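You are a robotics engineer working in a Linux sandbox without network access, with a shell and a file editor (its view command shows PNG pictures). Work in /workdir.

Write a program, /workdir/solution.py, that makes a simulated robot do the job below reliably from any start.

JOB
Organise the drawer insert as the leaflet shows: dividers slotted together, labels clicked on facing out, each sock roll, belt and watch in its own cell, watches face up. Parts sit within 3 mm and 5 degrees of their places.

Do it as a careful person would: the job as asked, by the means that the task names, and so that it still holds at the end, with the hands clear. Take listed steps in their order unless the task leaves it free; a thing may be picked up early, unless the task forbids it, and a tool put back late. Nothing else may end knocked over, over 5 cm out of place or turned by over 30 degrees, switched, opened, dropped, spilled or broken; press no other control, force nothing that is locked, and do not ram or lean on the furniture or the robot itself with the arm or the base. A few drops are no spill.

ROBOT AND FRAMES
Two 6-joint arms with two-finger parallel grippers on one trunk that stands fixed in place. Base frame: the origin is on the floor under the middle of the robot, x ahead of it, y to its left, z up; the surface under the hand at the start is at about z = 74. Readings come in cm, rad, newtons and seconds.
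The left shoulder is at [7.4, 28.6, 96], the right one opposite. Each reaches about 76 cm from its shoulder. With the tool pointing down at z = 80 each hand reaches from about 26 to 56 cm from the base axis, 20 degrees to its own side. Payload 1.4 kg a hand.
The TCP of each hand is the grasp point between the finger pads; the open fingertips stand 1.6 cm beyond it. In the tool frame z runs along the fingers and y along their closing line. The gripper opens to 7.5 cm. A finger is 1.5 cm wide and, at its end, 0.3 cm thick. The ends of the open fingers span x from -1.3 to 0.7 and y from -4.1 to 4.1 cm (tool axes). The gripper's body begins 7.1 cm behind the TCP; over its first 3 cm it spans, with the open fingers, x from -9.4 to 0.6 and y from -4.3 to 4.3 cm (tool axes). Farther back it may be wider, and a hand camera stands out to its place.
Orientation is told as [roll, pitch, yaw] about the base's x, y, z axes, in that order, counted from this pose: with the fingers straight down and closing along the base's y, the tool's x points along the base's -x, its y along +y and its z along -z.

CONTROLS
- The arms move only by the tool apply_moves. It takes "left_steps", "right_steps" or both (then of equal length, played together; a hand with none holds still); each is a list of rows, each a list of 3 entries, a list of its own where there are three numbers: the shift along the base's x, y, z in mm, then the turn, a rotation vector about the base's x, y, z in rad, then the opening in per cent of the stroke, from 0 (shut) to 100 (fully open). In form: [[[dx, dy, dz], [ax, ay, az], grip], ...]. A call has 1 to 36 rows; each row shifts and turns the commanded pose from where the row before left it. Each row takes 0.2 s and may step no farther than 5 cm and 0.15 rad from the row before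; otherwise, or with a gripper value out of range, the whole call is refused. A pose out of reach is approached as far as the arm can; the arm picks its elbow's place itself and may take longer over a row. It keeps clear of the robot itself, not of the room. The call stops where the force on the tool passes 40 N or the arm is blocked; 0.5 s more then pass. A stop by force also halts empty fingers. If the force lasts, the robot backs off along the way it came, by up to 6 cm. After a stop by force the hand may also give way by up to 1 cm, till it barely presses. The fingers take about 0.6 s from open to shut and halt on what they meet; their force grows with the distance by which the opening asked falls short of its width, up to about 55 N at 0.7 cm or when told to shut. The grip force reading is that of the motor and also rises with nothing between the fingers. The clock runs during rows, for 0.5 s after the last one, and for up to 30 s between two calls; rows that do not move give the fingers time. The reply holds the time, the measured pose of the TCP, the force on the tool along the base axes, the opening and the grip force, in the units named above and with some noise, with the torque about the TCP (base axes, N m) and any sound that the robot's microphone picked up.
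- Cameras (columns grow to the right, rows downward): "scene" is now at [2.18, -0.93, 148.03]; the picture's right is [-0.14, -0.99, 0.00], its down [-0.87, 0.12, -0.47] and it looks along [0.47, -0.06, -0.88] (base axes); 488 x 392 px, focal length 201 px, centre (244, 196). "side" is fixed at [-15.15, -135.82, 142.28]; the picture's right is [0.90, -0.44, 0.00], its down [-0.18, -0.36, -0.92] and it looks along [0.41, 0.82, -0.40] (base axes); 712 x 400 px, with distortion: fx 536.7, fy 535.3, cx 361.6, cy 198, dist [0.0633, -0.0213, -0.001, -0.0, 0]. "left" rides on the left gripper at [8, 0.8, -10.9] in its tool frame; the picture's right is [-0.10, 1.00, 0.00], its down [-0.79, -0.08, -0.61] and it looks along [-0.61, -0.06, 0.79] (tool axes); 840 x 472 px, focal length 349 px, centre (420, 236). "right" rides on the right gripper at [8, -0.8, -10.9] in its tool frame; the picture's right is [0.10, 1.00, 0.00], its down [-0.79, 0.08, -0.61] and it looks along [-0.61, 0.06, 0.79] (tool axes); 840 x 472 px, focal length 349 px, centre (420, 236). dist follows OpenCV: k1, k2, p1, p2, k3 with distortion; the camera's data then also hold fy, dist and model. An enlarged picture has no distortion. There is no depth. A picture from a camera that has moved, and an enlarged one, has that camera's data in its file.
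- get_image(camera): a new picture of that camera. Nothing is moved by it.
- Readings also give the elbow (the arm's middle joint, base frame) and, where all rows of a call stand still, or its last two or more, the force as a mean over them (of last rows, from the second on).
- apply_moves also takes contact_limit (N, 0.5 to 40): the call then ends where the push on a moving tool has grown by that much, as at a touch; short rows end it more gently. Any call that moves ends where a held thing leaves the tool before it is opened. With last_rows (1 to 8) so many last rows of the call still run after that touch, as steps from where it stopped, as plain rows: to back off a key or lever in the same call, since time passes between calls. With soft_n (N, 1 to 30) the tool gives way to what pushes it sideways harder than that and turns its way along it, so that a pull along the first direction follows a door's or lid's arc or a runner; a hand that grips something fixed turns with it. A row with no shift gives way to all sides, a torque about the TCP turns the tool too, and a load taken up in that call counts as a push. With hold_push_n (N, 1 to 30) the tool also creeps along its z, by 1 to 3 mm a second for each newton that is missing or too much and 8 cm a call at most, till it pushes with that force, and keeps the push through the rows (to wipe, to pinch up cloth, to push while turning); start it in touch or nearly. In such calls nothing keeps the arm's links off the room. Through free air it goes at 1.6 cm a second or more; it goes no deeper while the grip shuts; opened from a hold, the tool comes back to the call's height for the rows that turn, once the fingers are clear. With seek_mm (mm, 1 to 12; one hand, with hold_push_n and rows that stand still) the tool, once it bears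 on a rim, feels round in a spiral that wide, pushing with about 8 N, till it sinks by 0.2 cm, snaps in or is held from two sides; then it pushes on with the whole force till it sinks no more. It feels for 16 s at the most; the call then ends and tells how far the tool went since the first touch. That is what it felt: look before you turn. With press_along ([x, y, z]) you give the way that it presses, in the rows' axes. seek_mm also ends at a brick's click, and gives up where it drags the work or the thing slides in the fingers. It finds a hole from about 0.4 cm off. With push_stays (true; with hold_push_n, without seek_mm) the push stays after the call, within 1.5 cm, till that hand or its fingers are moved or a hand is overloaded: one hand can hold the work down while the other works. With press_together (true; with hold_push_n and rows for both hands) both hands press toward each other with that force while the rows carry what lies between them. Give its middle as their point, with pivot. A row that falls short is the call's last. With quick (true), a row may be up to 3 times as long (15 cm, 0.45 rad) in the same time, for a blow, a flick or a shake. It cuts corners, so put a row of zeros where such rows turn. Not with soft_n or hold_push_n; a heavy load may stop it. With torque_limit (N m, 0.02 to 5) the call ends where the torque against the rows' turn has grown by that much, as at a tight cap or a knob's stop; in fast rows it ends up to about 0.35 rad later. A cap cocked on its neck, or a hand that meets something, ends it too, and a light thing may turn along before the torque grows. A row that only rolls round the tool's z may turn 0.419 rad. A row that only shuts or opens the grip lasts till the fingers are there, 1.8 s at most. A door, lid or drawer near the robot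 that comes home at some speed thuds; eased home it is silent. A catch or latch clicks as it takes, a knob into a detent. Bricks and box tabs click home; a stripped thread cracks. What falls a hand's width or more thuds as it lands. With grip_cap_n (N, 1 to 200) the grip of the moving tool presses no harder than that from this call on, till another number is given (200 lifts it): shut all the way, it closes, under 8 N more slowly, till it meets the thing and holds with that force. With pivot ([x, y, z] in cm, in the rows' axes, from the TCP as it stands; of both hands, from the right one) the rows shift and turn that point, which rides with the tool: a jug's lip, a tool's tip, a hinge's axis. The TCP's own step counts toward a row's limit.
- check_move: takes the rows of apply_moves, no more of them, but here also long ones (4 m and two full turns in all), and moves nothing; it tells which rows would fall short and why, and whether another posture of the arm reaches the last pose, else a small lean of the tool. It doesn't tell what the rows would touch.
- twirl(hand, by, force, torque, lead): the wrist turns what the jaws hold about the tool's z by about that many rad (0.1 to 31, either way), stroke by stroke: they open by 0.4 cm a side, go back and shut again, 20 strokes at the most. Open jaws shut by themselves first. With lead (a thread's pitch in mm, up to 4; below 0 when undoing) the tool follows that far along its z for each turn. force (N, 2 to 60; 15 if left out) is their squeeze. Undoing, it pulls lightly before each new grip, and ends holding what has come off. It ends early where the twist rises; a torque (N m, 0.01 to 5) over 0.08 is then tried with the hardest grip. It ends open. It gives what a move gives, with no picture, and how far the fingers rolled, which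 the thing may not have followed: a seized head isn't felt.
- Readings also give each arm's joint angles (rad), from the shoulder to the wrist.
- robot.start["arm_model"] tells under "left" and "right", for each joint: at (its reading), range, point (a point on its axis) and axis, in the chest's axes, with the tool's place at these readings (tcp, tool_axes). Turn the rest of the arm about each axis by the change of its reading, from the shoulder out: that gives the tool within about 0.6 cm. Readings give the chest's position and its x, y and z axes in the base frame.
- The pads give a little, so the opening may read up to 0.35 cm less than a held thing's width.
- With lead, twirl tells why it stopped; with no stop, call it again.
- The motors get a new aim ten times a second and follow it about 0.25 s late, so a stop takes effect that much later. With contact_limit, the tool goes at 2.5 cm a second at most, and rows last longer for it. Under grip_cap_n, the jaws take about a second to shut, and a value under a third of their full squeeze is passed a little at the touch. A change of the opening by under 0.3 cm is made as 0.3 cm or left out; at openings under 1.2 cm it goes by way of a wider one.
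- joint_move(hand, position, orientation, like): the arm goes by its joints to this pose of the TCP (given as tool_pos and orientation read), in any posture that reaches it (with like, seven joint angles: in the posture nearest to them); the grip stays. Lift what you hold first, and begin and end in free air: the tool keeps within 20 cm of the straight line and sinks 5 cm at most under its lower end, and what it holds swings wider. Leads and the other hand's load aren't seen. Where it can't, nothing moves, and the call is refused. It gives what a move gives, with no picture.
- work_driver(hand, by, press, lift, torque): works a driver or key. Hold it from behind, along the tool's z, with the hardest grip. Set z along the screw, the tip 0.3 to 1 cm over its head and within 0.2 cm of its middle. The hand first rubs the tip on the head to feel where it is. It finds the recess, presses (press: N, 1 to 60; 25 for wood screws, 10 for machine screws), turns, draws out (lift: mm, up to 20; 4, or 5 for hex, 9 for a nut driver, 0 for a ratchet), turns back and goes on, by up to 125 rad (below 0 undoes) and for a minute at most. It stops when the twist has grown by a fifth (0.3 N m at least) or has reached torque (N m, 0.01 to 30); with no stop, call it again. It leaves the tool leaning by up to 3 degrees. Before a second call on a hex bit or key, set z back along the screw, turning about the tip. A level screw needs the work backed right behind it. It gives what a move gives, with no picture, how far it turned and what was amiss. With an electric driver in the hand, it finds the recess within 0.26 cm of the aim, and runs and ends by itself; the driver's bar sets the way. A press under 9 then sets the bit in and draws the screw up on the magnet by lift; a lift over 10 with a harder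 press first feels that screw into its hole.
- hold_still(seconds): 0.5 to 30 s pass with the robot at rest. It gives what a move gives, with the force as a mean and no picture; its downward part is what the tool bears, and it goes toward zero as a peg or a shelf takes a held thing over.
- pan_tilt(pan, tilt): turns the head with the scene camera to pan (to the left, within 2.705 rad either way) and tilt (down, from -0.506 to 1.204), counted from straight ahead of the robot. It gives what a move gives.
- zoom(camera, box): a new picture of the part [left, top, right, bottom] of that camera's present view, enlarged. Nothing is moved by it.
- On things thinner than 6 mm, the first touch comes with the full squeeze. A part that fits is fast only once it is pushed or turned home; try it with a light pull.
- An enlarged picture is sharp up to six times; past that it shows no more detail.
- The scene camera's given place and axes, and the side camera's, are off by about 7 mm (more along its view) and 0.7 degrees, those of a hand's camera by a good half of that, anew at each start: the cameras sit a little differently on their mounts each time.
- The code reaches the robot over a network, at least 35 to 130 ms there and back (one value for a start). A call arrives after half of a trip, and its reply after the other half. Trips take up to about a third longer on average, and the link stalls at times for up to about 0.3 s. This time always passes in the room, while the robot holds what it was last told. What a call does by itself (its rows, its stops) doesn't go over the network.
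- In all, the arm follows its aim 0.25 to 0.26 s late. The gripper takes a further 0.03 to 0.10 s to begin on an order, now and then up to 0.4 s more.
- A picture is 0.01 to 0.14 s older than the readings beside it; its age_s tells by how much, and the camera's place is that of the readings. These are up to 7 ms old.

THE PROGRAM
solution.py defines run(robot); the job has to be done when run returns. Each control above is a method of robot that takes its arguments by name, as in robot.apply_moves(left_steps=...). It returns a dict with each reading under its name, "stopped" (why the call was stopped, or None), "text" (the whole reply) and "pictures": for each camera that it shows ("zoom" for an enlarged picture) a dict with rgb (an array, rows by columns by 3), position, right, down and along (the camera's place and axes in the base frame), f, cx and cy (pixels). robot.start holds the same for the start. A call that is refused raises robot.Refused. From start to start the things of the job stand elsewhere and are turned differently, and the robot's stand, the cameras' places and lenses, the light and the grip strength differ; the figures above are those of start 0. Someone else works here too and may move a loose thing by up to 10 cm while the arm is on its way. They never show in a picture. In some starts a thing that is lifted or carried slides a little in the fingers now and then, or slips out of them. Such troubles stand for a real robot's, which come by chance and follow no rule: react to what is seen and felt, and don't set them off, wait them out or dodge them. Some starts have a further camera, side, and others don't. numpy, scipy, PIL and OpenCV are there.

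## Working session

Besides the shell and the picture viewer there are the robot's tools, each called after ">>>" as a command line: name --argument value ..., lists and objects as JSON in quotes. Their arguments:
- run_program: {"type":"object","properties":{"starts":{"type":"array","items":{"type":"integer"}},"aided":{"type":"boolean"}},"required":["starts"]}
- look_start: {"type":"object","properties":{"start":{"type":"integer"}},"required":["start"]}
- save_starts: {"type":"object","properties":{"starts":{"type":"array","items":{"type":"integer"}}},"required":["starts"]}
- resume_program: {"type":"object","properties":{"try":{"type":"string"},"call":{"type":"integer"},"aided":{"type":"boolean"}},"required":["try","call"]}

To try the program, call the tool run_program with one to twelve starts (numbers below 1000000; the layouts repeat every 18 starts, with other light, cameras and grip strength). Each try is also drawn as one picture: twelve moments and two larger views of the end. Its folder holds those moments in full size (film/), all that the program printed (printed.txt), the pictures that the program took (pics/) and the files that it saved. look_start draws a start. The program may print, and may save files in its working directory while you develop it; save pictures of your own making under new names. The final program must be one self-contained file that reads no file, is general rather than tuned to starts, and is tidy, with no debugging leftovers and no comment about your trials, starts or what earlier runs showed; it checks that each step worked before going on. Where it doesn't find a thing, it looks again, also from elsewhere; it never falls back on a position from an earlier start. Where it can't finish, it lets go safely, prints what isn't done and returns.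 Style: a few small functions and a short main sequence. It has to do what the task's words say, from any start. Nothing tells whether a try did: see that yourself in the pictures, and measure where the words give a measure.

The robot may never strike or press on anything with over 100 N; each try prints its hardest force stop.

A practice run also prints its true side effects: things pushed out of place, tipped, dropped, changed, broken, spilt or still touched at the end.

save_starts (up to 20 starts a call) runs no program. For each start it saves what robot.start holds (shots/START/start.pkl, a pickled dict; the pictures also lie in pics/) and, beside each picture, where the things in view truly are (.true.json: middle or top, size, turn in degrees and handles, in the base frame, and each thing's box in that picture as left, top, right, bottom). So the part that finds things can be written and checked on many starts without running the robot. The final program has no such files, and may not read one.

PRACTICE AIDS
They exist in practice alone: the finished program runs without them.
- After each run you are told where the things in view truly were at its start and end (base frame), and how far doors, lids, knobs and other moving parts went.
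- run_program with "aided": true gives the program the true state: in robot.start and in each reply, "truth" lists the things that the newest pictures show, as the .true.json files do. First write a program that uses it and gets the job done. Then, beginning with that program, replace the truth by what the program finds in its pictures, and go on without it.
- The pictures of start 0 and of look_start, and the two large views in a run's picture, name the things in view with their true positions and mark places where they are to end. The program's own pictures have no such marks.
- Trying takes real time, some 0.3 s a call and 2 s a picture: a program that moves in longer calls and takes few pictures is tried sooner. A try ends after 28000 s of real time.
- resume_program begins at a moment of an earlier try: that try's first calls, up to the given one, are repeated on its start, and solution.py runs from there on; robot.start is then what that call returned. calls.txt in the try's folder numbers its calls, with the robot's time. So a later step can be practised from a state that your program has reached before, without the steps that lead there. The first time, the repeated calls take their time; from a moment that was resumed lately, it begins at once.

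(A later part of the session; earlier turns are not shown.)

```bash
cd /workdir && cat src/a_head.py src/b_models.py src/c_vision.py
```

```text
"""Organises the drawer insert: dividers, labels, socks, belts and watches, as its leaflet shows.

Lengths are in cm. The world frame has its origin in the middle of the insert's underside, x toward
the insert's back wall, y to the left and z up. Things are modelled as unions of convex solids and
found by fitting these models to pictures; the same fits calibrate both arms while they work.
"""
import contextlib
import functools
import itertools
from collections import namedtuple

import cv2
import numpy as np
from scipy.optimize import least_squares, linear_sum_assignment
from scipy.spatial import ConvexHull
from scipy.spatial.transform import Rotation

DEG = np.pi / 180
RNG = np.random.default_rng(0)


class Trouble(Exception):
    """A step did not work out."""


# ---------------------------------------------------------------- geometry

def rx(a):
    c, s = np.cos(a), np.sin(a)
    return np.array([[1, 0, 0], [0, c, -s], [0, s, c]])


def ry(a):
    c, s = np.cos(a), np.sin(a)
    return np.array([[c, 0, s], [0, 1, 0], [-s, 0, c]])


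def rz(a):
    c, s = np.cos(a), np.sin(a)
    return np.array([[c, -s, 0], [s, c, 0], [0, 0, 1]])


def frame(R=np.eye(3), p=(0, 0, 0)):
    T = np.eye(4)
    T[:3, :3], T[:3, 3] = R, p
    return T


def shift(x=0.0, y=0.0, z=0.0):
    return frame(p=(x, y, z))


def inv(T):
    return frame(T[:3, :3].T, -T[:3, :3].T @ T[:3, 3])


def apply(T, points):
    return np.asarray(points, float) @ T[:3, :3].T + T[:3, 3]


def nudge(T, x, centre=None):
    """T shifted by x[:3] and turned by the rotation vector x[3:] about a centre (or its origin)."""
    centre = T[:3, 3] if centre is None else centre
    R = cv2.Rodrigues(np.array(x[3:], float))[0]
    return frame(R @ T[:3, :3], R @ (T[:3, 3] - centre) + centre + x[:3])


def gap(A, B):
    """The shift and the turn that nudge A onto B."""
    return np.r_[B[:3, 3] - A[:3, 3], Rotation.from_matrix(B[:3, :3] @ A[:3, :3].T).as_rotvec()]


def norm(v):
    return np.linalg.norm(v, axis=-1)


def spread(shifts, turns, axes=np.eye(3)):
    """The uncertainty of a pose, from standard deviations (cm, degrees) along the given axes."""
    return np.kron(np.eye(2), axes) * np.r_[np.ones(3) * shifts, np.ones(3) * turns * DEG]


def box(xs, ys, zs):
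    return np.array(list(itertools.product(xs, ys, zs)), float)


def prism(outline, span, axis):
    """The corners of a flat outline drawn out along one axis."""
    return np.vstack([np.insert(np.array(outline, float), axis, s, axis=1) for s in span])


class Shape:
    """A union of convex solids, each given as (corners, rough colour); stickers have no edges to fit."""

    def __init__(self, solids, step=0.4, stickers=()):
        self.solids, points, dirs, sharp = solids + list(stickers), [], [], []
        for corners, _ in solids:
            hull = ConvexHull(corners)
            for i, k in itertools.product(range(hull.nsimplex), range(3)):
                j = hull.neighbors[i, k]
                flatness = hull.equations[i, :3] @ hull.equations[j, :3]
                if i < j and flatness < 0.999:
                    a, b = corners[np.delete(hull.simplices[i], k)]
                    n = int(np.ceil(norm(b - a) / step))
                    points.append(a + np.outer((np.arange(n) + 0.5) / n, b - a))
                    dirs.append(np.tile((b - a) / norm(b - a), (n, 1)))
                    sharp += [flatness < 0.55] * n
        self.faces = [np.float32(np.unique(ConvexHull(c).equations.round(5) + 0.0, axis=0))
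                      for c, _ in self.solids]
        self.points, self.dirs, self.sharp = np.vstack(points), np.vstack(dirs), np.array(sharp)
        self.low = np.array([c.min(0) for c, _ in solids])
        self.high = np.array([c.max(0) for c, _ in solids])
        self.corners = np.vstack([c for c, _ in solids])


class Thing:
    """A shape at a pose in the world."""

    def __init__(self, shape, T=np.eye(4), name=''):
        self.shape, self.T, self.name = shape, T, name

    def middle(self):
        return apply(self.T, (self.shape.low.min(0) + self.shape.high.max(0)) / 2)

    def distance(self, points, cap=2.0):
        """How far each point lies outside this thing (below 0: inside), up to cap."""
        local = apply(inv(self.T), points)
        d = np.full(len(local), cap)
        near = (self.shape.low < local.max(0) + cap) & (self.shape.high > local.min(0) - cap)
        for k in np.flatnonzero(near.all(1)):
            faces = self.shape.faces[k]
            d = np.minimum(d, (faces[:, :3] @ local.T + faces[:, 3:]).max(0))
        return d


# ---------------------------------------------------------------- the things of the job

TABLE_Z, FLOOR_Z, RIM_Z = -0.8, 0.8, 6.0
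WHITE, FELT, MAT, WOOD = (242, 248, 254), (165, 165, 163), (64, 73, 89), (138, 111, 79)
BEECH, WALNUT, SHADE, BLACK = (200, 168, 122), (115, 72, 50), (90, 90, 90), (0, 0, 0)
CUSHION, DUSK = (195, 186, 174), (26, 26, 26)
RACK_Y, LONG_X, SHORT_Y = (20.5, 24.3, 28.1, 31.9, 35.7), (4, -4), (-7.5, 0, 7.5)


def finger(side):
    """One finger, with its inner face at y = 0: a thin blade and the wedge behind it."""
    tip = box((-0.72, 0.46), (0, 0.29 * side), (1.52,))
    waist = box((-2.93, 0.54), (0.02 * side, 0.74 * side), (-1.22,))
    root = box((-5.9, 0.54), (0.06 * side, 2.46 * side), (-5.3,))
    return Shape([(np.vstack([tip, waist]), BLACK), (np.vstack([waist, root]), BLACK)], 0.25)


FINGERS = finger(-1), finger(1)
WRIST_PARTS = Shape([(box((-8, -0.8), (-3.6, 3.6), (-21, -8.8)), BLACK),
                     (box((-0.8, 9.8), (-2.1, 2.1), (-12.8, -9.8)), BLACK)], 0.8)
GUARD = Shape([(box((-17, 15), (-13, 13), (-30, 9)), BLACK)], 3)      # room left around an idle hand
BACKDROP = Shape([(box((-9, 3), (-9, 9), (1.6, 1.61)), WHITE)], 50)


@functools.lru_cache(None)
def palm(half):
    return Shape([(np.vstack([box((-6.2, 1.1), (-half, half), (-5.0,)),
                              box((-9.4, 1.1), (-half, half), (-6.4, -8.8))]), BLACK)], 0.8)


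def hand_parts(T, width):
    """Both fingers and the palm, which the fingers' carriers widen as they open."""
    return [Thing(FINGERS[0], T @ shift(y=-width / 2)), Thing(FINGERS[1], T @ shift(y=width / 2)),
            Thing(palm(max(4.4, round(width) / 2 + 2.6)), T)]


def insert_solids(floor=FELT):
    solids = [(box((-12.5, 12.5), (-15.5, 15.5), (0, FLOOR_Z)), floor)]
    for s in (-1, 1):
        solids += [(box((12 * s, 13 * s), (-16, 16), (0, RIM_Z)), WHITE),
                   (box((-13, 13), (15 * s, 16 * s), (0, RIM_Z)), WHITE)]
        for half, deep, top, colour in ((0.65, 0.6, 4.4, WHITE), (0.24, 0.61, 4.0, SHADE)):
            solids += [(box((12 * s, (12 - deep) * s), (y - half, y + half), (1, top)), colour)
                       for y in SHORT_Y]
            solids += [(box((x - half, x + half), (15 * s, (15 - deep) * s), (1, top)), colour)
                       for x in LONG_X]
    return solids


def rack_solids():
    """The mat with the blocks that hold the dividers and the stands for the labels."""
    solids = [(box((-17.5, 24), (-56, 56), (TABLE_Z - 0.01, TABLE_Z)), WOOD),
              (box((-15.05, 19), (-44.05, 44.05), (TABLE_Z, -0.01)), BEECH),
              (box((-14.72, 18.67), (-43.72, 43.72), (-0.1, 0)), MAT)]
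    solids += [(box((x - 0.45, x + 0.45), (38.9, 43.5), (0, 2.4)), BEECH) for x in (-8, 2, 12)]
    for y, s, t in itertools.product(RACK_Y, (-1, 1), (-1, 1)):
        x = 2 + s * (11 if y < 26 else 8.5)
        solids.append((box((x - 0.78, x + 0.78), (y + 0.3 * t, y + 0.87 * t), (0, 1.4)), BEECH))
    return solids


INSERT, RACK = Shape(insert_solids()), Shape(rack_solids())
SHADED_INSERT = Shape(insert_solids(DUSK))                # as it looks around the things in its cells


def divider_shape(half, notches, up, colour):
    """A divider along x: a bar, and the teeth between the notches on its upper or lower side."""
    cuts = np.r_[-half, np.ravel([(x - 0.25, x + 0.25) for x in notches]), half].reshape(-1, 2)
    return Shape([(box((-half, half), (-0.2, 0.2), (0, -2 * up)), colour)]
                 + [(box(xs, (-0.2, 0.2), (0, 2 * up)), colour) for xs in cuts])


LONG = divider_shape(14.95, SHORT_Y, 1, WALNUT)
SHORT = divider_shape(11.95, sorted(LONG_X), -1, BEECH)
BEYOND = Thing(Shape([(box((24, 60), (-70, 70), (TABLE_Z, 9)), BLACK),
                      (box((28, 60), (-70, 0), (TABLE_Z, 35)), BLACK)], 3))
UNSEEN = Thing(Shape([(box((-17, 22), (-52, -17), (0, 4.8)), BLACK)], 3))   # where the items lie about
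PLATFORM = Shape([(box((-30, 15.3), (-47, 47), (78, 85.4)), (42, 43, 46))], 1.5)


def label_shape(colour):
    """A label as it sits on the front wall: the web on top, the long leg with the text outside."""
    legs = [[(0.84 * s, 0), (0.54 * s, 0), (0.54 * s, 0.45 - h), (0.74 * s, -h), (0.84 * s, -h)]
            for s, h in ((-1, 2.0), (1, 1.1))]
    solids = [box((-0.84, 0.84), (-2.2, 2.2), (0, 0.5))] + [prism(leg, (-2.2, 2.2), 1) for leg in legs]
    text = box((-0.85, -0.7), (-1.93, 1.93), (-0.25, -1.65))
    return Shape([(solid, colour) for solid in solids], 0.2, [(text, WHITE)])


def rounded(a, b, power, count=16):
    """The outline of an oval with these half axes, the squarer the higher the power."""
    t = (np.arange(count) + 0.5) * 2 * np.pi / count
    r = (abs(np.cos(t)) ** power + abs(np.sin(t)) ** power) ** (-1 / power)
    return np.c_[a * r * np.cos(t), b * r * np.sin(t)]


def disc(radius, zs):
    return prism(rounded(radius, radius, 2), zs, 2)


def pillow(section, height, ends):
    """A body along y, made of a section scaled by k at y and at -y for each (k, y) in ends."""
    return np.vstack([prism(section * k + (0, height), (-y, y), 1) for k, y in ends])


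def sock_shape(colour):
    """A sock roll on the ground, with its axis along y."""
    return Shape([(pillow(rounded(2.42, 2.35, 3), 2.4, ((1, 2.42), (0.92, 2.71))), colour)], 0.5)


def belt_shape(top, side):
    return Shape([(disc(2.7, (0, 2.95)), side), (disc(2.7, (2.95, 3)), top),
                  (disc(0.58, (-0.01, 3.01)), np.multiply(side, 0.3))], 0.5)


def watch_shape(colour):
    """A watch on its cushion, with the strap along x."""
    return Shape([(pillow(rounded(2.16, 1.81, 4, 12), 1.99, ((1, 2.1), (0.76, 2.62))), CUSHION),
                  (pillow(rounded(2.23, 2.02, 4, 12), 2.02, ((1, 0.45),)), colour),
                  (disc(1.78, (3.85, 4.43)), colour), (disc(1.45, (4.3, 4.45)), WHITE)], 0.5)


LABELS = {'pink label': (label_shape((225, 138, 170)), 7.5),
          'green label': (label_shape((86, 150, 106)), -3.75),
          'yellow label': (label_shape((228, 200, 80)), -11.25)}
ITEMS = {'white sock': (sock_shape((250, 254, 260)), (8, 11.25)),
         'grey sock': (sock_shape((168, 173, 180)), (0, 11.25)),
         'black sock': (sock_shape((29, 30, 32)), (-8, 11.25)),
         'pink sock': (sock_shape((275, 57, 175)), (8, 3.75)),
         'teal sock': (sock_shape((75, 172, 159)), (0, 3.75)),
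         'red sock': (sock_shape((126, 32, 43)), (-8, 3.75)),
         'black belt': (belt_shape((46, 46, 45), (24, 23, 22)), (8, -3.75)),
         'brown belt': (belt_shape((138, 92, 70), (85, 50, 34)), (0, -3.75)),
         'cream belt': (belt_shape((265, 258, 232), (170, 160, 142)), (-8, -3.75)),
         'gold watch': (watch_shape((175, 140, 62)), (8, -11.25)),
         'blue watch': (watch_shape((70, 112, 190)), (0, -11.25)),
         'red watch': (watch_shape((175, 68, 66)), (-8, -11.25))}
# ---------------------------------------------------------------- fitting models to pictures

class View:
    """A picture and the pose of its camera (x right, y down, z along the view)."""

    def __init__(self, picture, T):
        self.T, self.f = T, picture['f']
        self.centre = np.array([picture['cx'], picture['cy']]) - 0.5
        self.image = cv2.GaussianBlur(picture['rgb'].astype(np.float32), (0, 0), 0.7)
        self.size = np.array(self.image.shape[1::-1])
        self.burnt = (self.image[..., :2].min(-1) > 232).astype(np.float32)
        self.cover = []

    def pixel(self, points):
        q = (points - self.T[:3, 3]) @ self.T[:3, :3]
        return self.centre + self.f * q[..., :2] / np.maximum(q[..., 2:], 0.01)

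    def ray(self, uv):
        return np.insert((uv - self.centre) / self.f, 2, 1, axis=-1) @ self.T[:3, :3].T

    def on_level(self, uv, z):
        ray = self.ray(uv)
        return self.T[:3, 3] + ray * (z - self.T[2, 3]) / ray[..., 2:]

    def shows(self, uv, margin=3):
        return ((uv > margin) & (uv < self.size - 1 - margin)).all(-1)


def camera_pose(picture):
    axes = np.column_stack([picture['right'], picture['down'], picture['along']])
    return frame(Rotation.from_matrix(axes).as_matrix(), picture['position'])


def sample(image, uv):
    """The image's values at an array of pixel positions."""
    flat = uv.reshape(-1, 2).astype(np.float32)
    grid = np.resize(flat, (len(flat) // 1024 + 1, 1024, 2))
    out = cv2.remap(image, grid, None, cv2.INTER_LINEAR, borderMode=cv2.BORDER_REPLICATE)
    return out.reshape(grid.size // 2, -1)[:len(flat)].reshape(uv.shape[:-1] + image.shape[2:])


def cast(view, things, uv, cover=True):
    """For each pixel the depth, the expected log colour and the index of the thing it shows."""
    depth, colour, index = np.full(len(uv), np.inf), np.zeros((len(uv), 3)), np.full(len(uv), -1)
    rays = view.ray(uv)
    for i, thing in enumerate(things + view.cover * cover):
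        eye = apply(inv(thing.T), view.T[:3, 3]).astype(np.float32)
        local = (rays @ thing.T[:3, :3]).T.astype(np.float32)
        for faces, (corners, paint) in zip(thing.shape.faces, thing.shape.solids):
            outline = view.pixel(apply(thing.T, corners))
            low, high = outline.min(0), outline.max(0)
            if (high < 0).any() or (low > view.size).any():
                continue
            k = np.flatnonzero((uv[:, 0] >= low[0]) & (uv[:, 0] <= high[0])
                               & (uv[:, 1] >= low[1]) & (uv[:, 1] <= high[1]))
            slope = faces[:, :3] @ local[:, k] + 1e-12
            t = -(faces[:, :3] @ eye + faces[:, 3])[:, None] / slope
            entry = np.where(slope < 0, t, -np.inf)
            near = entry.max(0)
            hit = (near > 0) & (near < np.where(slope > 0, t, np.inf).min(0)) & (near < depth[k])
            up = faces[entry[:, hit].argmax(0), :3] @ thing.T[2, :3]
            k = k[hit]
            depth[k], index[k] = near[hit], i
            colour[k] = np.outer(0.58 + 0.42 * np.maximum(up, -0.3), paint)
    return depth, np.log(colour + 12), index


def expected_edges(view, movers, others, most=900):
    """Visible edge points of the movers, with their normals in the picture and their contrasts."""
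    points = np.vstack([apply(t.T, t.shape.points) for t in movers])
    dirs = np.vstack([t.shape.dirs @ t.T[:3, :3].T for t in movers])
    sharp = np.concatenate([t.shape.sharp for t in movers])
    keep = np.flatnonzero(view.shows(view.pixel(points)))
    keep = RNG.permutation(keep)[:4 * most]
    depth = (points[keep] - view.T[:3, 3]) @ view.T[:3, 2]
    keep = keep[cast(view, movers + others, view.pixel(points[keep]))[0] > depth - 0.04]
    points, uv = points[keep], view.pixel(points[keep])
    along = view.pixel(points + 0.01 * dirs[keep]) - uv
    normal = along[:, ::-1] * [1, -1] / (norm(along)[:, None] + 1e-9)
    _, colour, index = cast(view, movers + others, np.vstack([uv + 1.2 * normal, uv - 1.2 * normal]))
    contrast, (near, far) = colour[:len(uv)] - colour[len(uv):], index.reshape(2, -1)
    real = (sharp[keep] | (near != far)) & (near >= 0) & (far >= 0)
    keep = np.flatnonzero(real & (norm(contrast) > 0.3))[:most]
    return points[keep], normal[keep], contrast[keep] / norm(contrast[keep])[:, None]


def measure_edges(view, points, normal, contrast, reach):
    """Where the picture has such an edge within reach pixels of each point, and how clearly."""
    uv, steps = view.pixel(points), np.arange(-reach - 1.5, reach + 1.6, 0.5)
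    line = uv[:, None] + steps[:, None] * normal[:, None]
    side = normal[:, None, ::-1] * [1, -1]
    profile = sum(sample(view.image, line + s * side) for s in (-1.3, 0, 1.3)) / 3
    level = cv2.blur(profile, (9, 1)) if len(uv) else profile
    slope = ((profile[:, 2:] - profile[:, :-2]) / (level.mean(1, keepdims=True) + 12)
             * contrast[:, None]).sum(2)
    peak = (slope[:, 1:-1] >= slope[:, :-2]) & (slope[:, 1:-1] > slope[:, 2:])
    score = peak * np.sqrt(slope[:, 1:-1].clip(0, 0.5)) * np.exp(-(steps[2:-2] / reach) ** 2)
    i, k = np.arange(len(uv)), score.argmax(1) + 1
    a, b, c = slope[i, k - 1], slope[i, k], slope[i, k + 1]
    offset = steps[k + 1] + 0.25 * np.clip((a - c) / np.minimum(a - 2 * b + c, -1e-6), -1, 1)
    return uv + offset[:, None] * normal, np.clip((b - 0.025) / 0.07, 0, 1) * (score.max(1) > 0)


def pixel_rates(view, points, normal, centre):
    """How fast each point moves along its normal in the picture as its thing is nudged."""
    q = (points - view.T[:3, 3]) @ view.T[:3, :3]
    g = np.c_[normal, -(normal * q[:, :2]).sum(1) / q[:, 2]] * view.f / q[:, 2:]
    g = g @ view.T[:3, :3].T
    return np.c_[g, np.cross(points - centre, g)]


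def fit(views, movers, others, doubt, centre=None):
    """Moves things as one body, within the doubt, till their edges meet those in the pictures.

    Returns the share of the expected edges that were found, and the information on the pose.
    """
    start = [t.T for t in movers]
    centre = start[0][:3, 3] if centre is None else centre
    x, share, info = np.zeros(6), 0.0, np.zeros((6, 6))
    for stage in (2.5, 1.2, 0.5, 0.0):
        seen = []
        for view in views:
            points, normal, contrast = expected_edges(view, movers, others)
            if len(points) > 5:
                blur = np.median(norm(pixel_rates(view, points, normal, centre) @ doubt))
                reach = round(np.clip(stage * blur, 2, 2 + 4 * stage))
                seen.append((view, apply(start[0] @ inv(movers[0].T), points), normal, reach,
                             *measure_edges(view, points, normal, contrast, reach)))
        if not seen:
            break
        for _ in range(4):
            move = nudge(np.eye(4), doubt @ x, centre)
            info, pull, found = np.zeros((6, 6)), np.zeros(6), np.zeros(2)
            for view, points, normal, reach, edge, clear in seen:
                points = apply(move, points)
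                miss = ((edge - view.pixel(points)) * normal).sum(1)
                J = pixel_rates(view, points, normal, apply(move, centre))
                w = clear / (1 + (miss / (0.3 * reach)) ** 2) * min(1, 60 / len(miss)) / 0.4 ** 2
                info, pull = info + (J.T * w) @ J, pull + J.T @ (w * miss)
                hit = clear * (abs(miss) < 1.2)
                blind = np.prod([sample(view.burnt, view.pixel(points) + s * normal) for s in (-3, 3)], 0)
                found += hit.sum(), np.maximum(hit, 1 - 0.7 * blind).sum()
            x += np.linalg.solve(doubt.T @ info @ doubt + np.eye(6), doubt.T @ pull - x)
        share = found[0] / found[1]
        for thing, T in zip(movers, start):
            thing.T = nudge(T, doubt @ x, centre)
    return share, info


def anneal(score, size, count=500, rounds=8):
    """The vector, of about unit spread, with the best score; score rates many at once."""
    X = RNG.normal(size=(4 * count, size))
    for k in range(rounds):
        best = X[np.argsort(0.0015 * (X ** 2).sum(1) - score(X))[:count // 20]]
        a, b, c = best[RNG.integers(len(best), size=(3, count))]
        X = np.vstack([best, a + 0.5 * (b - c) + RNG.normal(size=a.shape) * 0.3 * 0.65 ** k])
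    return best[0]


def match(views, movers, others, doubt, centre):
    """Moves things as one body, from far off, till their edges lie near those in the pictures."""
    for flank, part in ((9, 1.0), (4, 0.3)):
        seen = [(view, np.log(cv2.GaussianBlur(view.image, (0, 0), flank / 2) + 12),
                 *expected_edges(view, movers, others, 300 // len(views))) for view in views]
        seen = [entry for entry in seen if len(entry[2]) >= 20]
        if not seen:
            return

        def score(X):
            x, steps = X @ doubt.T * part, []
            R = Rotation.from_rotvec(x[:, 3:]).as_matrix().transpose(0, 2, 1)
            for view, image, points, normal, contrast in seen:
                uv = view.pixel((points - centre) @ R + centre + x[:, None, :3])
                step = sample(image, uv + flank / 2 * normal) - sample(image, uv - flank / 2 * normal)
                steps.append(np.einsum('ijk,jk->ij', step, contrast))
            return np.tanh(np.hstack(steps) / 0.4).mean(1)

        x = doubt @ anneal(score, 6) * part
        for thing in movers:
            thing.T = nudge(thing.T, x, centre)


def search(view, movers, others, doubt, centre, enough=0.75, tries=4):
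    """Like fit, for things that may be far from where they are thought to be."""
    start, results = [t.T for t in movers], []
    while len(results) < tries and not any(r[0] > enough for r in results):
        for thing, T in zip(movers, start):
            thing.T = T
        match([view], movers, others, doubt, centre)
        results.append((*fit([view], movers, others, doubt, centre), [t.T for t in movers]))
    share, info, poses = max(results, key=lambda r: r[0])
    for thing, T in zip(movers, poses):
        thing.T = T
    return share, info
```

>>> run_program --starts '[72,73,74,75,76,77,78,79,80,81,82,83]' --aided true

```text
start 72: the program ran to its end; ended at 3403 s after 1310 calls; force stops 0; side effects: none; picture: runs/030_start72/film.png
truly, at the start (base frame, cm): drawer insert middle [35.5, -4.0, 78.0], turned -90.0 degrees; long divider middle [37.5, 16.5, 76.8], turned 0.0 degrees; long divider middle [37.5, 20.3, 76.8], turned 0.0 degrees; short divider middle [37.5, 24.1, 76.8], turned 0.0 degrees; short divider middle [37.5, 27.9, 76.8], turned 0.0 degrees; short divider middle [37.5, 31.7, 76.8], turned 0.0 degrees; sock roll middle [41.9, -26.0, 77.2], turned -96.0 degrees; sock roll middle [24.5, -34.8, 77.2], turned -90.0 degrees; sock roll middle [41.9, -43.6, 77.2], turned -84.0 degrees; sock roll middle [33.2, -26.0, 77.2], turned -96.0 degrees; sock roll middle [50.6, -30.6, 77.2], turned 127.0 degrees; sock roll middle [33.8, -45.8, 77.2], turned -98.0 degrees; coiled belt middle [50.6, -43.6, 76.3], turned -90.0 degrees; coiled belt middle [24.5, -26.0, 76.3], turned 20.0 degrees; coiled belt middle [33.2, -34.8, 76.3], turned 130.0 degrees; padded watch middle [53.1, -53.5, 76.2], turned 159.0 degrees
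truly, at the end (base frame, cm): drawer insert middle [35.5, -4.0, 78.0], turned -90.0 degrees; long divider middle [39.6, -4.0, 77.6], turned -90.0 degrees; long divider middle [31.6, -4.0, 77.6], turned -90.0 degrees; short divider middle [35.6, -10.7, 79.6], turned -4.0 degrees; short divider middle [35.5, -4.0, 77.6], turned 0.0 degrees; short divider middle [35.5, 3.5, 77.6], turned 0.0 degrees; sock roll middle [43.7, 7.3, 78.0], turned -91.0 degrees; sock roll middle [35.4, 7.3, 78.0], turned -89.0 degrees; sock roll middle [27.5, 7.2, 78.0], turned 90.0 degrees; sock roll middle [43.4, -0.3, 78.0], turned -90.0 degrees; sock roll middle [35.5, -0.1, 78.0], turned -90.0 degrees; sock roll middle [27.5, -0.2, 78.0], turned 90.0 degrees; coiled belt middle [43.5, -7.6, 77.1], turned 120.0 degrees; coiled belt middle [35.5, -7.7, 77.1], turned -27.0 degrees; coiled belt middle [28.4, -7.2, 77.1], turned -153.0 degrees; padded watch middle [43.6, -15.2, 77.8], turned -90.0 degrees
dev time limit

start 73: the program ran to its end; ended at 1601 s after 610 calls; force stops 0; side effects: none; picture: runs/030_start73/film.png
truly, at the start (base frame, cm): drawer insert middle [45.9, -4.0, 78.0], turned -91.0 degrees; long divider middle [48.2, 16.4, 76.8], turned -1.0 degrees; long divider middle [48.2, 20.2, 76.8], turned -1.0 degrees; short divider middle [48.3, 24.0, 76.8], turned -1.0 degrees; short divider middle [48.4, 27.8, 76.8], turned -1.0 degrees; short divider middle [48.4, 31.6, 76.8], turned -1.0 degrees; sock roll middle [51.9, -26.1, 77.2], turned -97.0 degrees; sock roll middle [34.4, -34.7, 77.2], turned -91.0 degrees; sock roll middle [51.7, -43.7, 77.2], turned -85.0 degrees; sock roll middle [43.2, -26.0, 77.2], turned -97.0 degrees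; sock roll middle [60.5, -35.1, 77.2], turned -91.0 degrees; sock roll middle [43.0, -43.6, 77.2], turned -85.0 degrees; coiled belt middle [60.6, -48.8, 76.2], turned 144.0 degrees; coiled belt middle [34.5, -25.9, 76.3], turned 19.0 degrees; coiled belt middle [43.1, -34.8, 76.3], turned 129.0 degrees; padded watch middle [62.1, -25.4, 77.0], turned 55.0 degrees
truly, at the end (base frame, cm): drawer insert middle [45.9, -4.1, 78.0], turned -91.0 degrees; long divider middle [49.9, -4.1, 77.6], turned -91.0 degrees; long divider middle [41.9, -3.9, 77.6], turned -91.0 degrees; short divider middle [45.7, -11.5, 77.6], turned -1.0 degrees; short divider middle [45.8, -4.0, 77.6], turned -1.0 degrees; short divider middle [46.0, 3.5, 77.6], turned -1.0 degrees; sock roll middle [51.9, -26.1, 77.2], turned -97.0 degrees; sock roll middle [34.4, -34.7, 77.2], turned -91.0 degrees; sock roll middle [37.9, 7.3, 78.0], turned 89.0 degrees; sock roll middle [43.2, -26.0, 77.2], turned -97.0 degrees; sock roll middle [60.5, -35.1, 77.2], turned -91.0 degrees; sock roll middle [43.0, -43.6, 77.2], turned -85.0 degrees; coiled belt middle [54.7, -14.8, 78.7], turned 177.0 degrees; coiled belt middle [34.5, -25.9, 76.3], turned 19.0 degrees; coiled belt middle [43.1, -34.8, 76.3], turned 129.0 degrees; padded watch middle [62.1, -25.4, 77.0], turned 55.0 degrees
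in examine
    best = self.refit(bench, views, (0, 0.4))
  File "solution.py", line 1865, in refit
    best = max((polish(views, self.shape, self.T, bench.scenery(self), reach) for reach in reaches),
               key=lambda f: f.merit)
  File "solution.py", line 1865, in <genexpr>
    best = max((polish(views, self.shape, self.T, bench.scenery(self), reach) for reach in reaches),
                ~~~~~~^^^^^^^^^^^^^^^^^^^^^^^^^^^^^^^^^^^^^^^^^^^^^^^^^^^^^^^
  File "solution.py", line 603, in polish
    misfit, gain = colour_fit(views, trial)
                   ~~~~~~~~~~^^^^^^^^^^^^^^
  File "solution.py", line 592, in colour_fit
    own, bare, area = resemblance(views, thing.shape, thing.T[None, :3, :3], thing.middle()[None])[:, 0]
                      ~~~~~~~~~~~^^^^^^^^^^^^^^^^^^^^^^^^^^^^^^^^^^^^^^^^^^^^^^^^^^^^^^^^^^^^^^^^^
  File "solution.py", line 579, in resemblance
    return sums / 85 / len(views)
           ~~~~~~~~~~^~~~~~~~~~~~
ZeroDivisionError: float division by zero

start 74: the program ran to its end; ended at 2453 s after 975 calls; force stops 0; side effects: none; picture: runs/030_start74/film.png
truly, at the start (base frame, cm): drawer insert middle [40.5, 1.0, 78.0], turned -90.0 degrees; long divider middle [42.5, 21.5, 76.8], turned 0.0 degrees; long divider middle [42.5, 25.3, 76.8], turned 0.0 degrees; short divider middle [42.5, 29.1, 76.8], turned 0.0 degrees; short divider middle [42.5, 32.9, 76.8], turned 0.0 degrees; short divider middle [42.5, 36.7, 76.8], turned 0.0 degrees; sock roll middle [46.9, -21.0, 77.2], turned -96.0 degrees; sock roll middle [26.2, -30.8, 77.2], turned 58.0 degrees; sock roll middle [46.9, -38.6, 77.2], turned -84.0 degrees; sock roll middle [38.2, -21.0, 77.2], turned -96.0 degrees; sock roll middle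 [56.5, -28.2, 77.2], turned 8.0 degrees; sock roll middle [38.2, -38.6, 77.2], turned -84.0 degrees; coiled belt middle [55.6, -38.6, 76.3], turned -90.0 degrees; coiled belt middle [29.5, -21.0, 76.3], turned 20.0 degrees; coiled belt middle [39.8, -31.1, 76.3], turned 2.0 degrees; padded watch middle [55.6, -21.0, 77.0], turned -90.0 degrees
truly, at the end (base frame, cm): drawer insert middle [40.5, 1.0, 78.0], turned -90.0 degrees; long divider middle [44.5, 1.0, 77.6], turned -90.0 degrees; long divider middle [36.5, 1.0, 77.6], turned -90.0 degrees; short divider middle [40.5, -6.5, 77.6], turned 0.0 degrees; short divider middle [40.5, 1.0, 77.6], turned 0.0 degrees; short divider middle [40.5, 8.5, 77.6], turned 0.0 degrees; sock roll middle [48.1, 13.4, 78.3], turned -83.0 degrees; sock roll middle [40.6, 12.3, 78.0], turned 90.0 degrees; sock roll middle [32.5, 12.3, 78.0], turned 90.0 degrees; sock roll middle [48.5, 4.9, 78.0], turned -91.0 degrees; sock roll middle [40.5, 4.9, 78.0], turned 90.0 degrees; sock roll middle [32.4, 4.9, 78.0], turned 90.0 degrees; coiled belt middle [47.8, -9.6, 77.1], turned -61.0 degrees; coiled belt middle [40.4, -2.7, 77.1], turned -152.0 degrees; coiled belt middle [32.4, -2.8, 77.1], turned 90.0 degrees; padded watch middle [55.6, -21.0, 77.0], turned -90.0 degrees
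Not done: pink label, green label, yellow label, white sock, black belt, gold watch

start 75: the program ran to its end; ended at 2470 s after 1004 calls; force stops 0; side effects: none; picture: runs/030_start75/film.png
truly, at the start (base frame, cm): drawer insert middle [40.5, 6.0, 78.0], turned -90.0 degrees; long divider middle [42.5, 26.5, 76.8], turned 0.0 degrees; long divider middle [42.5, 30.3, 76.8], turned 0.0 degrees; short divider middle [42.5, 34.1, 76.8], turned 0.0 degrees; short divider middle [42.5, 37.9, 76.8], turned 0.0 degrees; short divider middle [42.5, 41.7, 76.8], turned 0.0 degrees; sock roll middle [46.9, -16.0, 77.2], turned -96.0 degrees; sock roll middle [29.5, -24.8, 77.2], turned -90.0 degrees; sock roll middle [46.9, -33.6, 77.2], turned -84.0 degrees; sock roll middle [38.2, -16.0, 77.2], turned -96.0 degrees; sock roll middle [57.2, -15.0, 77.2], turned 93.0 degrees; sock roll middle [35.3, -32.9, 77.2], turned -136.0 degrees; coiled belt middle [57.2, -30.1, 76.3], turned 128.0 degrees; coiled belt middle [29.5, -16.0, 76.3], turned 20.0 degrees; coiled belt middle [36.9, -24.4, 76.3], turned -96.0 degrees; padded watch middle [55.0, -43.7, 76.2], turned -172.0 degrees
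truly, at the end (base frame, cm): drawer insert middle [40.5, 6.0, 78.0], turned -90.0 degrees; long divider middle [44.5, 6.1, 77.6], turned -90.0 degrees; long divider middle [36.5, 6.1, 77.6], turned -90.0 degrees; short divider middle [40.5, -1.5, 77.6], turned 0.0 degrees; short divider middle [40.5, 6.0, 77.6], turned 0.0 degrees; short divider middle [40.5, 13.5, 77.6], turned 0.0 degrees; sock roll middle [48.3, 17.2, 78.0], turned -90.0 degrees; sock roll middle [40.4, 17.2, 78.0], turned -90.0 degrees; sock roll middle [32.5, 17.3, 78.0], turned 90.0 degrees; sock roll middle [48.6, 9.8, 78.0], turned -90.0 degrees; sock roll middle [40.5, 9.9, 78.0], turned 92.0 degrees; sock roll middle [32.4, 9.7, 78.0], turned -90.0 degrees; coiled belt middle [48.5, 2.5, 77.1], turned 126.0 degrees; coiled belt middle [40.6, 2.3, 77.1], turned 105.0 degrees; coiled belt middle [32.6, 2.2, 77.1], turned 54.0 degrees; padded watch middle [48.7, -5.3, 77.8], turned 89.0 degrees
Not done: pink label, green label, yellow label

start 76: the program ran to its end; ended at 3405 s after 1343 calls; force stops 0; side effects: none; picture: runs/030_start76/film.png
truly, at the start (base frame, cm): drawer insert middle [40.5, 6.0, 78.0], turned -90.0 degrees; long divider middle [42.5, 26.5, 76.8], turned 0.0 degrees; long divider middle [42.5, 30.3, 76.8], turned 0.0 degrees; short divider middle [42.5, 34.1, 76.8], turned 0.0 degrees; short divider middle [42.5, 37.9, 76.8], turned 0.0 degrees; short divider middle [42.5, 41.7, 76.8], turned 0.0 degrees; sock roll middle [46.9, -16.0, 77.2], turned -96.0 degrees; sock roll middle [29.5, -24.8, 77.2], turned -90.0 degrees; sock roll middle [46.9, -33.6, 77.2], turned -84.0 degrees; sock roll middle [39.9, -16.1, 77.2],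 turned 2.0 degrees; sock roll middle [55.1, -27.4, 77.2], turned -70.0 degrees; sock roll middle [38.0, -35.1, 77.2], turned -96.0 degrees; coiled belt middle [51.4, -43.6, 75.5], turned -136.0 degrees; coiled belt middle [29.5, -16.0, 76.3], turned 20.0 degrees; coiled belt middle [38.2, -24.8, 76.3], turned 130.0 degrees; padded watch middle [56.0, -18.5, 77.0], turned -48.0 degrees
truly, at the end (base frame, cm): drawer insert middle [40.5, 6.0, 78.0], turned -90.0 degrees; long divider middle [44.5, 6.0, 77.6], turned -90.0 degrees; long divider middle [36.5, 6.0, 77.6], turned -90.0 degrees; short divider middle [40.5, -1.5, 77.6], turned 0.0 degrees; short divider middle [40.5, 6.0, 77.6], turned 0.0 degrees; short divider middle [40.5, 13.5, 77.6], turned 0.0 degrees; sock roll middle [40.2, 2.2, 78.0], turned -90.0 degrees; sock roll middle [40.4, 17.2, 78.0], turned -91.0 degrees; sock roll middle [32.5, 17.3, 78.0], turned 90.0 degrees; sock roll middle [48.4, 9.8, 78.0], turned -90.0 degrees; sock roll middle [40.4, 9.8, 78.0], turned 88.0 degrees; sock roll middle [32.3, 9.6, 78.0], turned 88.0 degrees; coiled belt middle [46.4, -18.8, 77.6], turned 91.0 degrees; coiled belt middle [29.5, -16.0, 76.3], turned 20.0 degrees; coiled belt middle [32.2, 2.2, 77.1], turned 129.0 degrees; padded watch middle [48.2, -5.3, 77.8], turned 90.0 degrees
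dev time limit

start 77: the program ran to its end; ended at 2437 s after 1089 calls; force stops 0; side effects: none; picture: runs/030_start77/film.png
truly, at the start (base frame, cm): drawer insert middle [45.5, 11.0, 78.0], turned -90.0 degrees; long divider middle [47.5, 31.5, 76.8], turned 0.0 degrees; long divider middle [47.5, 35.3, 76.8], turned 0.0 degrees; short divider middle [47.5, 39.1, 76.8], turned 0.0 degrees; short divider middle [47.5, 42.9, 76.8], turned 0.0 degrees; short divider middle [47.5, 46.7, 76.8], turned 0.0 degrees; sock roll middle [51.9, -11.0, 77.2], turned -96.0 degrees; sock roll middle [31.5, -20.2, 77.2], turned -99.0 degrees; sock roll middle [51.9, -28.6, 77.2], turned -84.0 degrees; sock roll middle [43.2, -11.0, 77.2], turned -96.0 degrees; sock roll middle [52.9, -37.8, 76.4], turned 26.0 degrees; sock roll middle [43.2, -28.6, 77.2], turned -84.0 degrees; coiled belt middle [59.4, -22.9, 76.3], turned 72.0 degrees; coiled belt middle [33.0, -11.8, 76.3], turned 78.0 degrees; coiled belt middle [43.2, -19.8, 76.3], turned 130.0 degrees; padded watch middle [63.1, -9.2, 77.0], turned 120.0 degrees
truly, at the end (base frame, cm): drawer insert middle [45.5, 11.0, 78.0], turned -90.0 degrees; long divider middle [49.5, 11.0, 77.6], turned -90.0 degrees; long divider middle [41.5, 11.0, 77.6], turned -90.0 degrees; short divider middle [45.5, 3.5, 77.6], turned 0.0 degrees; short divider middle [45.5, 11.0, 77.6], turned 0.0 degrees; short divider middle [45.5, 18.5, 77.6], turned 0.0 degrees; sock roll middle [53.7, 22.2, 78.0], turned -93.0 degrees; sock roll middle [45.3, 22.3, 78.0], turned -90.0 degrees; sock roll middle [37.4, 22.3, 78.0], turned -90.0 degrees; sock roll middle [53.5, 14.8, 78.0], turned -91.0 degrees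; sock roll middle [45.5, 14.8, 78.0], turned 89.0 degrees; sock roll middle [37.5, 14.8, 78.0], turned -90.0 degrees; coiled belt middle [53.3, 7.3, 77.1], turned 102.0 degrees; coiled belt middle [45.5, 7.2, 77.1], turned -45.0 degrees; coiled belt middle [37.5, 7.3, 77.1], turned 180.0 degrees; padded watch middle [53.3, -0.4, 77.8], turned 90.0 degrees
Not done: pink label, green label, yellow label, black belt

start 78: the program ran to its end; ended at 3402 s after 1424 calls; force stops 0; side effects: none; picture: runs/030_start78/film.png
truly, at the start (base frame, cm): drawer insert middle [39.9, 1.9, 78.0], turned -90.0 degrees; long divider middle [41.8, 22.4, 76.8], turned 0.0 degrees; long divider middle [41.8, 26.2, 76.8], turned 0.0 degrees; short divider middle [41.8, 30.0, 76.8], turned 0.0 degrees; short divider middle [41.8, 33.8, 76.8], turned 0.0 degrees; short divider middle [41.7, 37.6, 76.8], turned 0.0 degrees; sock roll middle [46.4, -20.1, 77.2], turned -96.0 degrees; sock roll middle [29.0, -28.9, 77.2], turned -90.0 degrees; sock roll middle [44.6, -37.2, 77.2], turned 177.0 degrees; sock roll middle [37.7, -20.1, 77.2], turned -96.0 degrees; sock roll middle [57.0, -29.2, 77.2], turned 92.0 degrees; sock roll middle [37.7, -37.7, 77.2], turned -84.0 degrees; coiled belt middle [51.8, -48.8, 75.5], turned 57.0 degrees; coiled belt middle [28.9, -20.1, 76.3], turned 20.0 degrees; coiled belt middle [37.7, -28.9, 76.3], turned 130.0 degrees; padded watch middle [57.3, -21.2, 77.0], turned -62.0 degrees
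truly, at the end (base frame, cm): drawer insert middle [39.9, 1.9, 78.0], turned -90.0 degrees; long divider middle [43.9, 1.9, 77.6], turned -90.0 degrees; long divider middle [36.0, 1.9, 77.6], turned -90.0 degrees; short divider middle [40.0, -5.6, 77.6], turned 0.0 degrees; short divider middle [39.9, 1.9, 77.6], turned 0.0 degrees; short divider middle [39.9, 9.4, 77.6], turned 0.0 degrees; sock roll middle [47.9, 13.2, 78.0], turned -90.0 degrees; sock roll middle [39.8, 13.0, 78.0], turned -90.0 degrees; sock roll middle [31.9, 13.1, 78.0], turned -90.0 degrees; sock roll middle [47.7, 5.6, 78.0], turned -89.0 degrees; sock roll middle [40.0, 5.7, 78.0], turned 90.0 degrees; sock roll middle [31.9, 5.8, 78.0], turned 90.0 degrees; coiled belt middle [49.2, -10.4, 78.4], turned 0.0 degrees; coiled belt middle [39.8, -1.6, 77.1], turned -167.0 degrees; coiled belt middle [31.9, -1.9, 77.1], turned -110.0 degrees; padded watch middle [54.9, -21.1, 77.0], turned -66.0 degrees
dev time limit

start 79: the program ran to its end; ended at 2567 s after 1069 calls; force stops 0; side effects: none; picture: runs/030_start79/film.png
truly, at the start (base frame, cm): drawer insert middle [45.5, -4.0, 78.0], turned -90.0 degrees; long divider middle [47.5, 16.5, 76.8], turned 0.0 degrees; long divider middle [47.5, 20.3, 76.8], turned 0.0 degrees; short divider middle [47.5, 24.1, 76.8], turned 0.0 degrees; short divider middle [47.5, 27.9, 76.8], turned 0.0 degrees; short divider middle [47.5, 31.7, 76.8], turned 0.0 degrees; sock roll middle [51.9, -26.0, 77.2], turned -96.0 degrees; sock roll middle [31.8, -39.0, 77.2], turned -148.0 degrees; sock roll middle [51.9, -43.6, 77.2], turned -84.0 degrees; sock roll middle [43.2, -26.0, 77.2], turned -96.0 degrees; sock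 roll middle [60.6, -34.8, 77.2], turned -90.0 degrees; sock roll middle [42.3, -45.5, 77.2], turned 7.0 degrees; coiled belt middle [62.1, -46.1, 76.3], turned -130.0 degrees; coiled belt middle [32.0, -29.2, 76.3], turned 178.0 degrees; coiled belt middle [43.2, -34.8, 76.3], turned 130.0 degrees; padded watch middle [60.6, -26.0, 77.0], turned -90.0 degrees
truly, at the end (base frame, cm): drawer insert middle [45.5, -4.0, 78.0], turned -90.0 degrees; long divider middle [49.5, -4.0, 77.6], turned -90.0 degrees; long divider middle [41.5, -4.0, 77.6], turned -90.0 degrees; short divider middle [45.5, -11.5, 77.6], turned 0.0 degrees; short divider middle [45.5, -4.0, 77.6], turned 0.0 degrees; short divider middle [45.5, 3.5, 77.6], turned 0.0 degrees; sock roll middle [53.5, 7.1, 78.0], turned -90.0 degrees; sock roll middle [45.4, 7.2, 78.0], turned -90.0 degrees; sock roll middle [36.5, 8.0, 78.0], turned 92.0 degrees; sock roll middle [53.5, 0.0, 78.0], turned -90.0 degrees; sock roll middle [45.6, -0.4, 78.0], turned -90.0 degrees; sock roll middle [37.5, -0.3, 78.0], turned 90.0 degrees; coiled belt middle [53.5, -7.8, 77.1], turned -82.0 degrees; coiled belt middle [45.4, -7.8, 77.1], turned 16.0 degrees; coiled belt middle [37.6, -7.6, 77.1], turned 130.0 degrees; padded watch middle [53.5, -15.2, 77.8], turned -89.0 degrees
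Not done: pink label, green label, yellow label, black sock

start 80: the program ran to its end; ended at 1502 s after 570 calls; force stops 0; side effects: none; picture: runs/030_start80/film.png
truly, at the start (base frame, cm): drawer insert middle [35.5, 6.0, 78.0], turned -90.0 degrees; long divider middle [37.5, 26.5, 76.8], turned 0.0 degrees; long divider middle [37.5, 30.3, 76.8], turned 0.0 degrees; short divider middle [37.5, 34.1, 76.8], turned 0.0 degrees; short divider middle [37.5, 37.9, 76.8], turned 0.0 degrees; short divider middle [37.5, 41.7, 76.8], turned 0.0 degrees; sock roll middle [41.9, -16.0, 77.2], turned -96.0 degrees; sock roll middle [24.6, -26.9, 77.2], turned 15.0 degrees; sock roll middle [41.9, -33.6, 77.2], turned -84.0 degrees; sock roll middle [33.2, -16.0, 77.2], turned -96.0 degrees; sock roll middle [51.5, -29.4, 77.2], turned 112.0 degrees; sock roll middle [28.9, -37.3, 77.2], turned -101.0 degrees; coiled belt middle [47.1, -43.5, 75.5], turned 95.0 degrees; coiled belt middle [24.5, -16.0, 76.3], turned 20.0 degrees; coiled belt middle [33.2, -24.8, 76.3], turned 130.0 degrees; padded watch middle [50.9, -13.7, 77.0], turned -173.0 degrees
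truly, at the end (base frame, cm): drawer insert middle [38.9, 7.7, 78.0], turned -80.0 degrees; long divider middle [42.8, 8.3, 77.6], turned -80.0 degrees; long divider middle [31.7, 14.0, 82.1], turned -78.0 degrees; short divider middle [37.2, 7.3, 80.8], turned 10.0 degrees; short divider middle [35.4, 15.5, 82.1], turned 21.0 degrees; short divider middle [34.2, 21.5, 82.5], turned 2.0 degrees; sock roll middle [41.9, -16.0, 77.2], turned -96.0 degrees; sock roll middle [24.6, -26.9, 77.2], turned 15.0 degrees; sock roll middle [41.9, -33.6, 77.2], turned -84.0 degrees; sock roll middle [33.2, -16.0, 77.2], turned -96.0 degrees; sock roll middle [51.5, -29.4, 77.2], turned 112.0 degrees; sock roll middle [28.3, 17.7, 78.8], turned 104.0 degrees; coiled belt middle [48.5, 4.9, 78.5], turned 90.0 degrees; coiled belt middle [39.4, 4.1, 77.1], turned 134.0 degrees; coiled belt middle [31.6, 2.7, 77.1], turned -145.0 degrees; padded watch middle [50.9, -13.7, 77.0], turned -173.0 degrees
in examine
    best = self.refit(bench, views, (0, 0.4))
  File "solution.py", line 1865, in refit
    best = max((polish(views, self.shape, self.T, bench.scenery(self), reach) for reach in reaches),
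               key=lambda f: f.merit)
  File "solution.py", line 1865, in <genexpr>
    best = max((polish(views, self.shape, self.T, bench.scenery(self), reach) for reach in reaches),
                ~~~~~~^^^^^^^^^^^^^^^^^^^^^^^^^^^^^^^^^^^^^^^^^^^^^^^^^^^^^^^
  File "solution.py", line 603, in polish
    misfit, gain = colour_fit(views, trial)
                   ~~~~~~~~~~^^^^^^^^^^^^^^
  File "solution.py", line 592, in colour_fit
    own, bare, area = resemblance(views, thing.shape, thing.T[None, :3, :3], thing.middle()[None])[:, 0]
                      ~~~~~~~~~~~^^^^^^^^^^^^^^^^^^^^^^^^^^^^^^^^^^^^^^^^^^^^^^^^^^^^^^^^^^^^^^^^^
  File "solution.py", line 579, in resemblance
    return sums / 85 / len(views)
           ~~~~~~~~~~^~~~~~~~~~~~
ZeroDivisionError: float division by zero

start 81: the program ran to its end; ended at 3400 s after 1344 calls; force stops 0; side effects: none; picture: runs/030_start81/film.png
truly, at the start (base frame, cm): drawer insert middle [40.5, 6.0, 78.0], turned -90.0 degrees; long divider middle [42.5, 26.5, 76.8], turned 0.0 degrees; long divider middle [42.5, 30.3, 76.8], turned 0.0 degrees; short divider middle [42.5, 34.1, 76.8], turned 0.0 degrees; short divider middle [42.5, 37.9, 76.8], turned 0.0 degrees; short divider middle [42.5, 41.7, 76.8], turned 0.0 degrees; sock roll middle [46.9, -16.0, 77.2], turned -96.0 degrees; sock roll middle [29.5, -24.8, 77.2], turned -90.0 degrees; sock roll middle [46.9, -33.6, 77.2], turned -84.0 degrees; sock roll middle [38.2, -16.0, 77.2], turned -96.0 degrees; sock roll middle [48.2, -41.6, 76.4], turned 169.0 degrees; sock roll middle [39.5, -39.4, 76.9], turned -109.0 degrees; coiled belt middle [58.8, -43.0, 75.5], turned 5.0 degrees; coiled belt middle [31.0, -16.0, 76.3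], turned -85.0 degrees; coiled belt middle [38.2, -24.8, 76.3], turned 130.0 degrees; padded watch middle [56.3, -32.4, 77.0], turned 89.0 degrees
truly, at the end (base frame, cm): drawer insert middle [40.5, 6.0, 78.0], turned -90.0 degrees; long divider middle [44.5, 6.1, 77.6], turned -90.0 degrees; long divider middle [36.5, 6.1, 77.6], turned -90.0 degrees; short divider middle [40.5, -1.1, 79.5], turned -2.0 degrees; short divider middle [40.5, 6.0, 77.6], turned 0.0 degrees; short divider middle [40.5, 13.6, 77.6], turned 0.0 degrees; sock roll middle [48.5, 17.2, 78.0], turned -90.0 degrees; sock roll middle [40.7, 17.3, 78.0], turned -90.0 degrees; sock roll middle [32.5, 17.3, 78.0], turned 90.0 degrees; sock roll middle [48.4, 9.8, 78.0], turned -91.0 degrees; sock roll middle [40.5, 9.8, 78.0], turned -91.0 degrees; sock roll middle [32.0, 10.0, 78.0], turned 94.0 degrees; coiled belt middle [48.7, 2.8, 77.1], turned 115.0 degrees; coiled belt middle [40.1, 2.9, 78.5], turned -37.0 degrees; coiled belt middle [32.9, 2.9, 77.1], turned 134.0 degrees; padded watch middle [48.4, -5.2, 77.8], turned 90.0 degrees
dev time limit

start 82: the program ran to its end; ended at 2050 s after 791 calls; force stops 0; side effects: none; picture: runs/030_start82/film.png
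truly, at the start (base frame, cm): drawer insert middle [40.5, 1.0, 78.0], turned -90.0 degrees; long divider middle [42.5, 21.5, 76.8], turned 0.0 degrees; long divider middle [42.5, 25.3, 76.8], turned 0.0 degrees; short divider middle [42.5, 29.1, 76.8], turned 0.0 degrees; short divider middle [42.5, 32.9, 76.8], turned 0.0 degrees; short divider middle [42.5, 36.7, 76.8], turned 0.0 degrees; sock roll middle [46.9, -21.0, 77.2], turned -96.0 degrees; sock roll middle [29.5, -29.8, 77.2], turned -90.0 degrees; sock roll middle [46.9, -38.6, 77.2], turned -84.0 degrees; sock roll middle [38.2, -21.0, 77.2], turned -96.0 degrees; sock roll middle [54.7, -30.8, 77.2], turned -33.0 degrees; sock roll middle [38.2, -38.6, 77.2], turned -84.0 degrees; coiled belt middle [57.2, -41.8, 76.3], turned 132.0 degrees; coiled belt middle [30.5, -20.7, 76.3], turned -7.0 degrees; coiled belt middle [38.2, -29.8, 76.3], turned 130.0 degrees; padded watch middle [55.6, -21.0, 77.0], turned -90.0 degrees
truly, at the end (base frame, cm): drawer insert middle [40.5, 1.0, 78.0], turned -90.0 degrees; long divider middle [44.5, 1.0, 77.6], turned -90.0 degrees; long divider middle [36.5, 1.0, 77.6], turned -90.0 degrees; short divider middle [40.5, -6.5, 77.6], turned 0.0 degrees; short divider middle [40.5, 1.0, 77.6], turned 0.0 degrees; short divider middle [40.5, 8.5, 77.6], turned 0.0 degrees; sock roll middle [48.4, 12.4, 78.0], turned -90.0 degrees; sock roll middle [40.4, 12.2, 78.0], turned -91.0 degrees; sock roll middle [32.4, 12.3, 78.0], turned 91.0 degrees; sock roll middle [48.4, 4.9, 78.0], turned -90.0 degrees; sock roll middle [40.5, 4.8, 78.0], turned 89.0 degrees; sock roll middle [32.5, 4.8, 78.0], turned 90.0 degrees; coiled belt middle [49.6, -10.0, 77.1], turned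 -167.0 degrees; coiled belt middle [40.6, -2.6, 77.1], turned 83.0 degrees; coiled belt middle [32.3, -10.8, 77.1], turned -178.0 degrees; padded watch middle [55.6, -21.0, 77.0], turned -90.0 degrees
Not done: pink label, green label, yellow label, black belt, cream belt, gold watch, red watch

start 83: the program ran to its end; ended at 3416 s after 1271 calls; force stops 0; side effects: none; picture: runs/030_start83/film.png
truly, at the start (base frame, cm): drawer insert middle [45.5, 6.0, 78.0], turned -90.0 degrees; long divider middle [47.5, 26.5, 76.8], turned 0.0 degrees; long divider middle [47.5, 30.3, 76.8], turned 0.0 degrees; short divider middle [47.5, 34.1, 76.8], turned 0.0 degrees; short divider middle [47.5, 37.9, 76.8], turned 0.0 degrees; short divider middle [47.5, 41.7, 76.8], turned 0.0 degrees; sock roll middle [51.9, -16.0, 77.2], turned -96.0 degrees; sock roll middle [34.5, -24.8, 77.2], turned -90.0 degrees; sock roll middle [51.9, -33.6, 77.2], turned -84.0 degrees; sock roll middle [43.2, -16.0, 77.2], turned -96.0 degrees; sock roll middle [59.5, -31.2, 77.2], turned -106.0 degrees; sock roll middle [43.2, -33.6, 77.2], turned -84.0 degrees; coiled belt middle [61.9, -42.4, 75.5], turned 108.0 degrees; coiled belt middle [34.5, -16.0, 76.3], turned 20.0 degrees; coiled belt middle [43.2, -24.8, 76.3], turned 130.0 degrees; padded watch middle [59.8, -18.8, 77.0], turned 15.0 degrees
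truly, at the end (base frame, cm): drawer insert middle [45.6, 6.0, 78.0], turned -90.0 degrees; long divider middle [49.5, 6.0, 77.6], turned -90.0 degrees; long divider middle [41.6, 6.0, 77.6], turned -90.0 degrees; short divider middle [45.5, -1.5, 77.6], turned 0.0 degrees; short divider middle [45.6, 6.1, 77.6], turned 0.0 degrees; short divider middle [45.6, 13.5, 77.6], turned 0.0 degrees; sock roll middle [53.6, 17.2, 78.0], turned -91.0 degrees; sock roll middle [45.6, 17.3, 78.0], turned -91.0 degrees; sock roll middle [37.7, 17.3, 78.0], turned 90.0 degrees; sock roll middle [53.9, 9.9, 78.0], turned -90.0 degrees; sock roll middle [45.4, 9.8, 78.0], turned -90.0 degrees; sock roll middle [37.6, 9.9, 78.0], turned 90.0 degrees; coiled belt middle [53.2, 2.0, 78.5], turned -90.0 degrees; coiled belt middle [45.5, 2.4, 77.1], turned 13.0 degrees; coiled belt middle [38.4, -5.1, 77.1], turned 71.0 degrees; padded watch middle [55.3, -6.6, 78.2], turned -89.0 degrees
dev time limit
```

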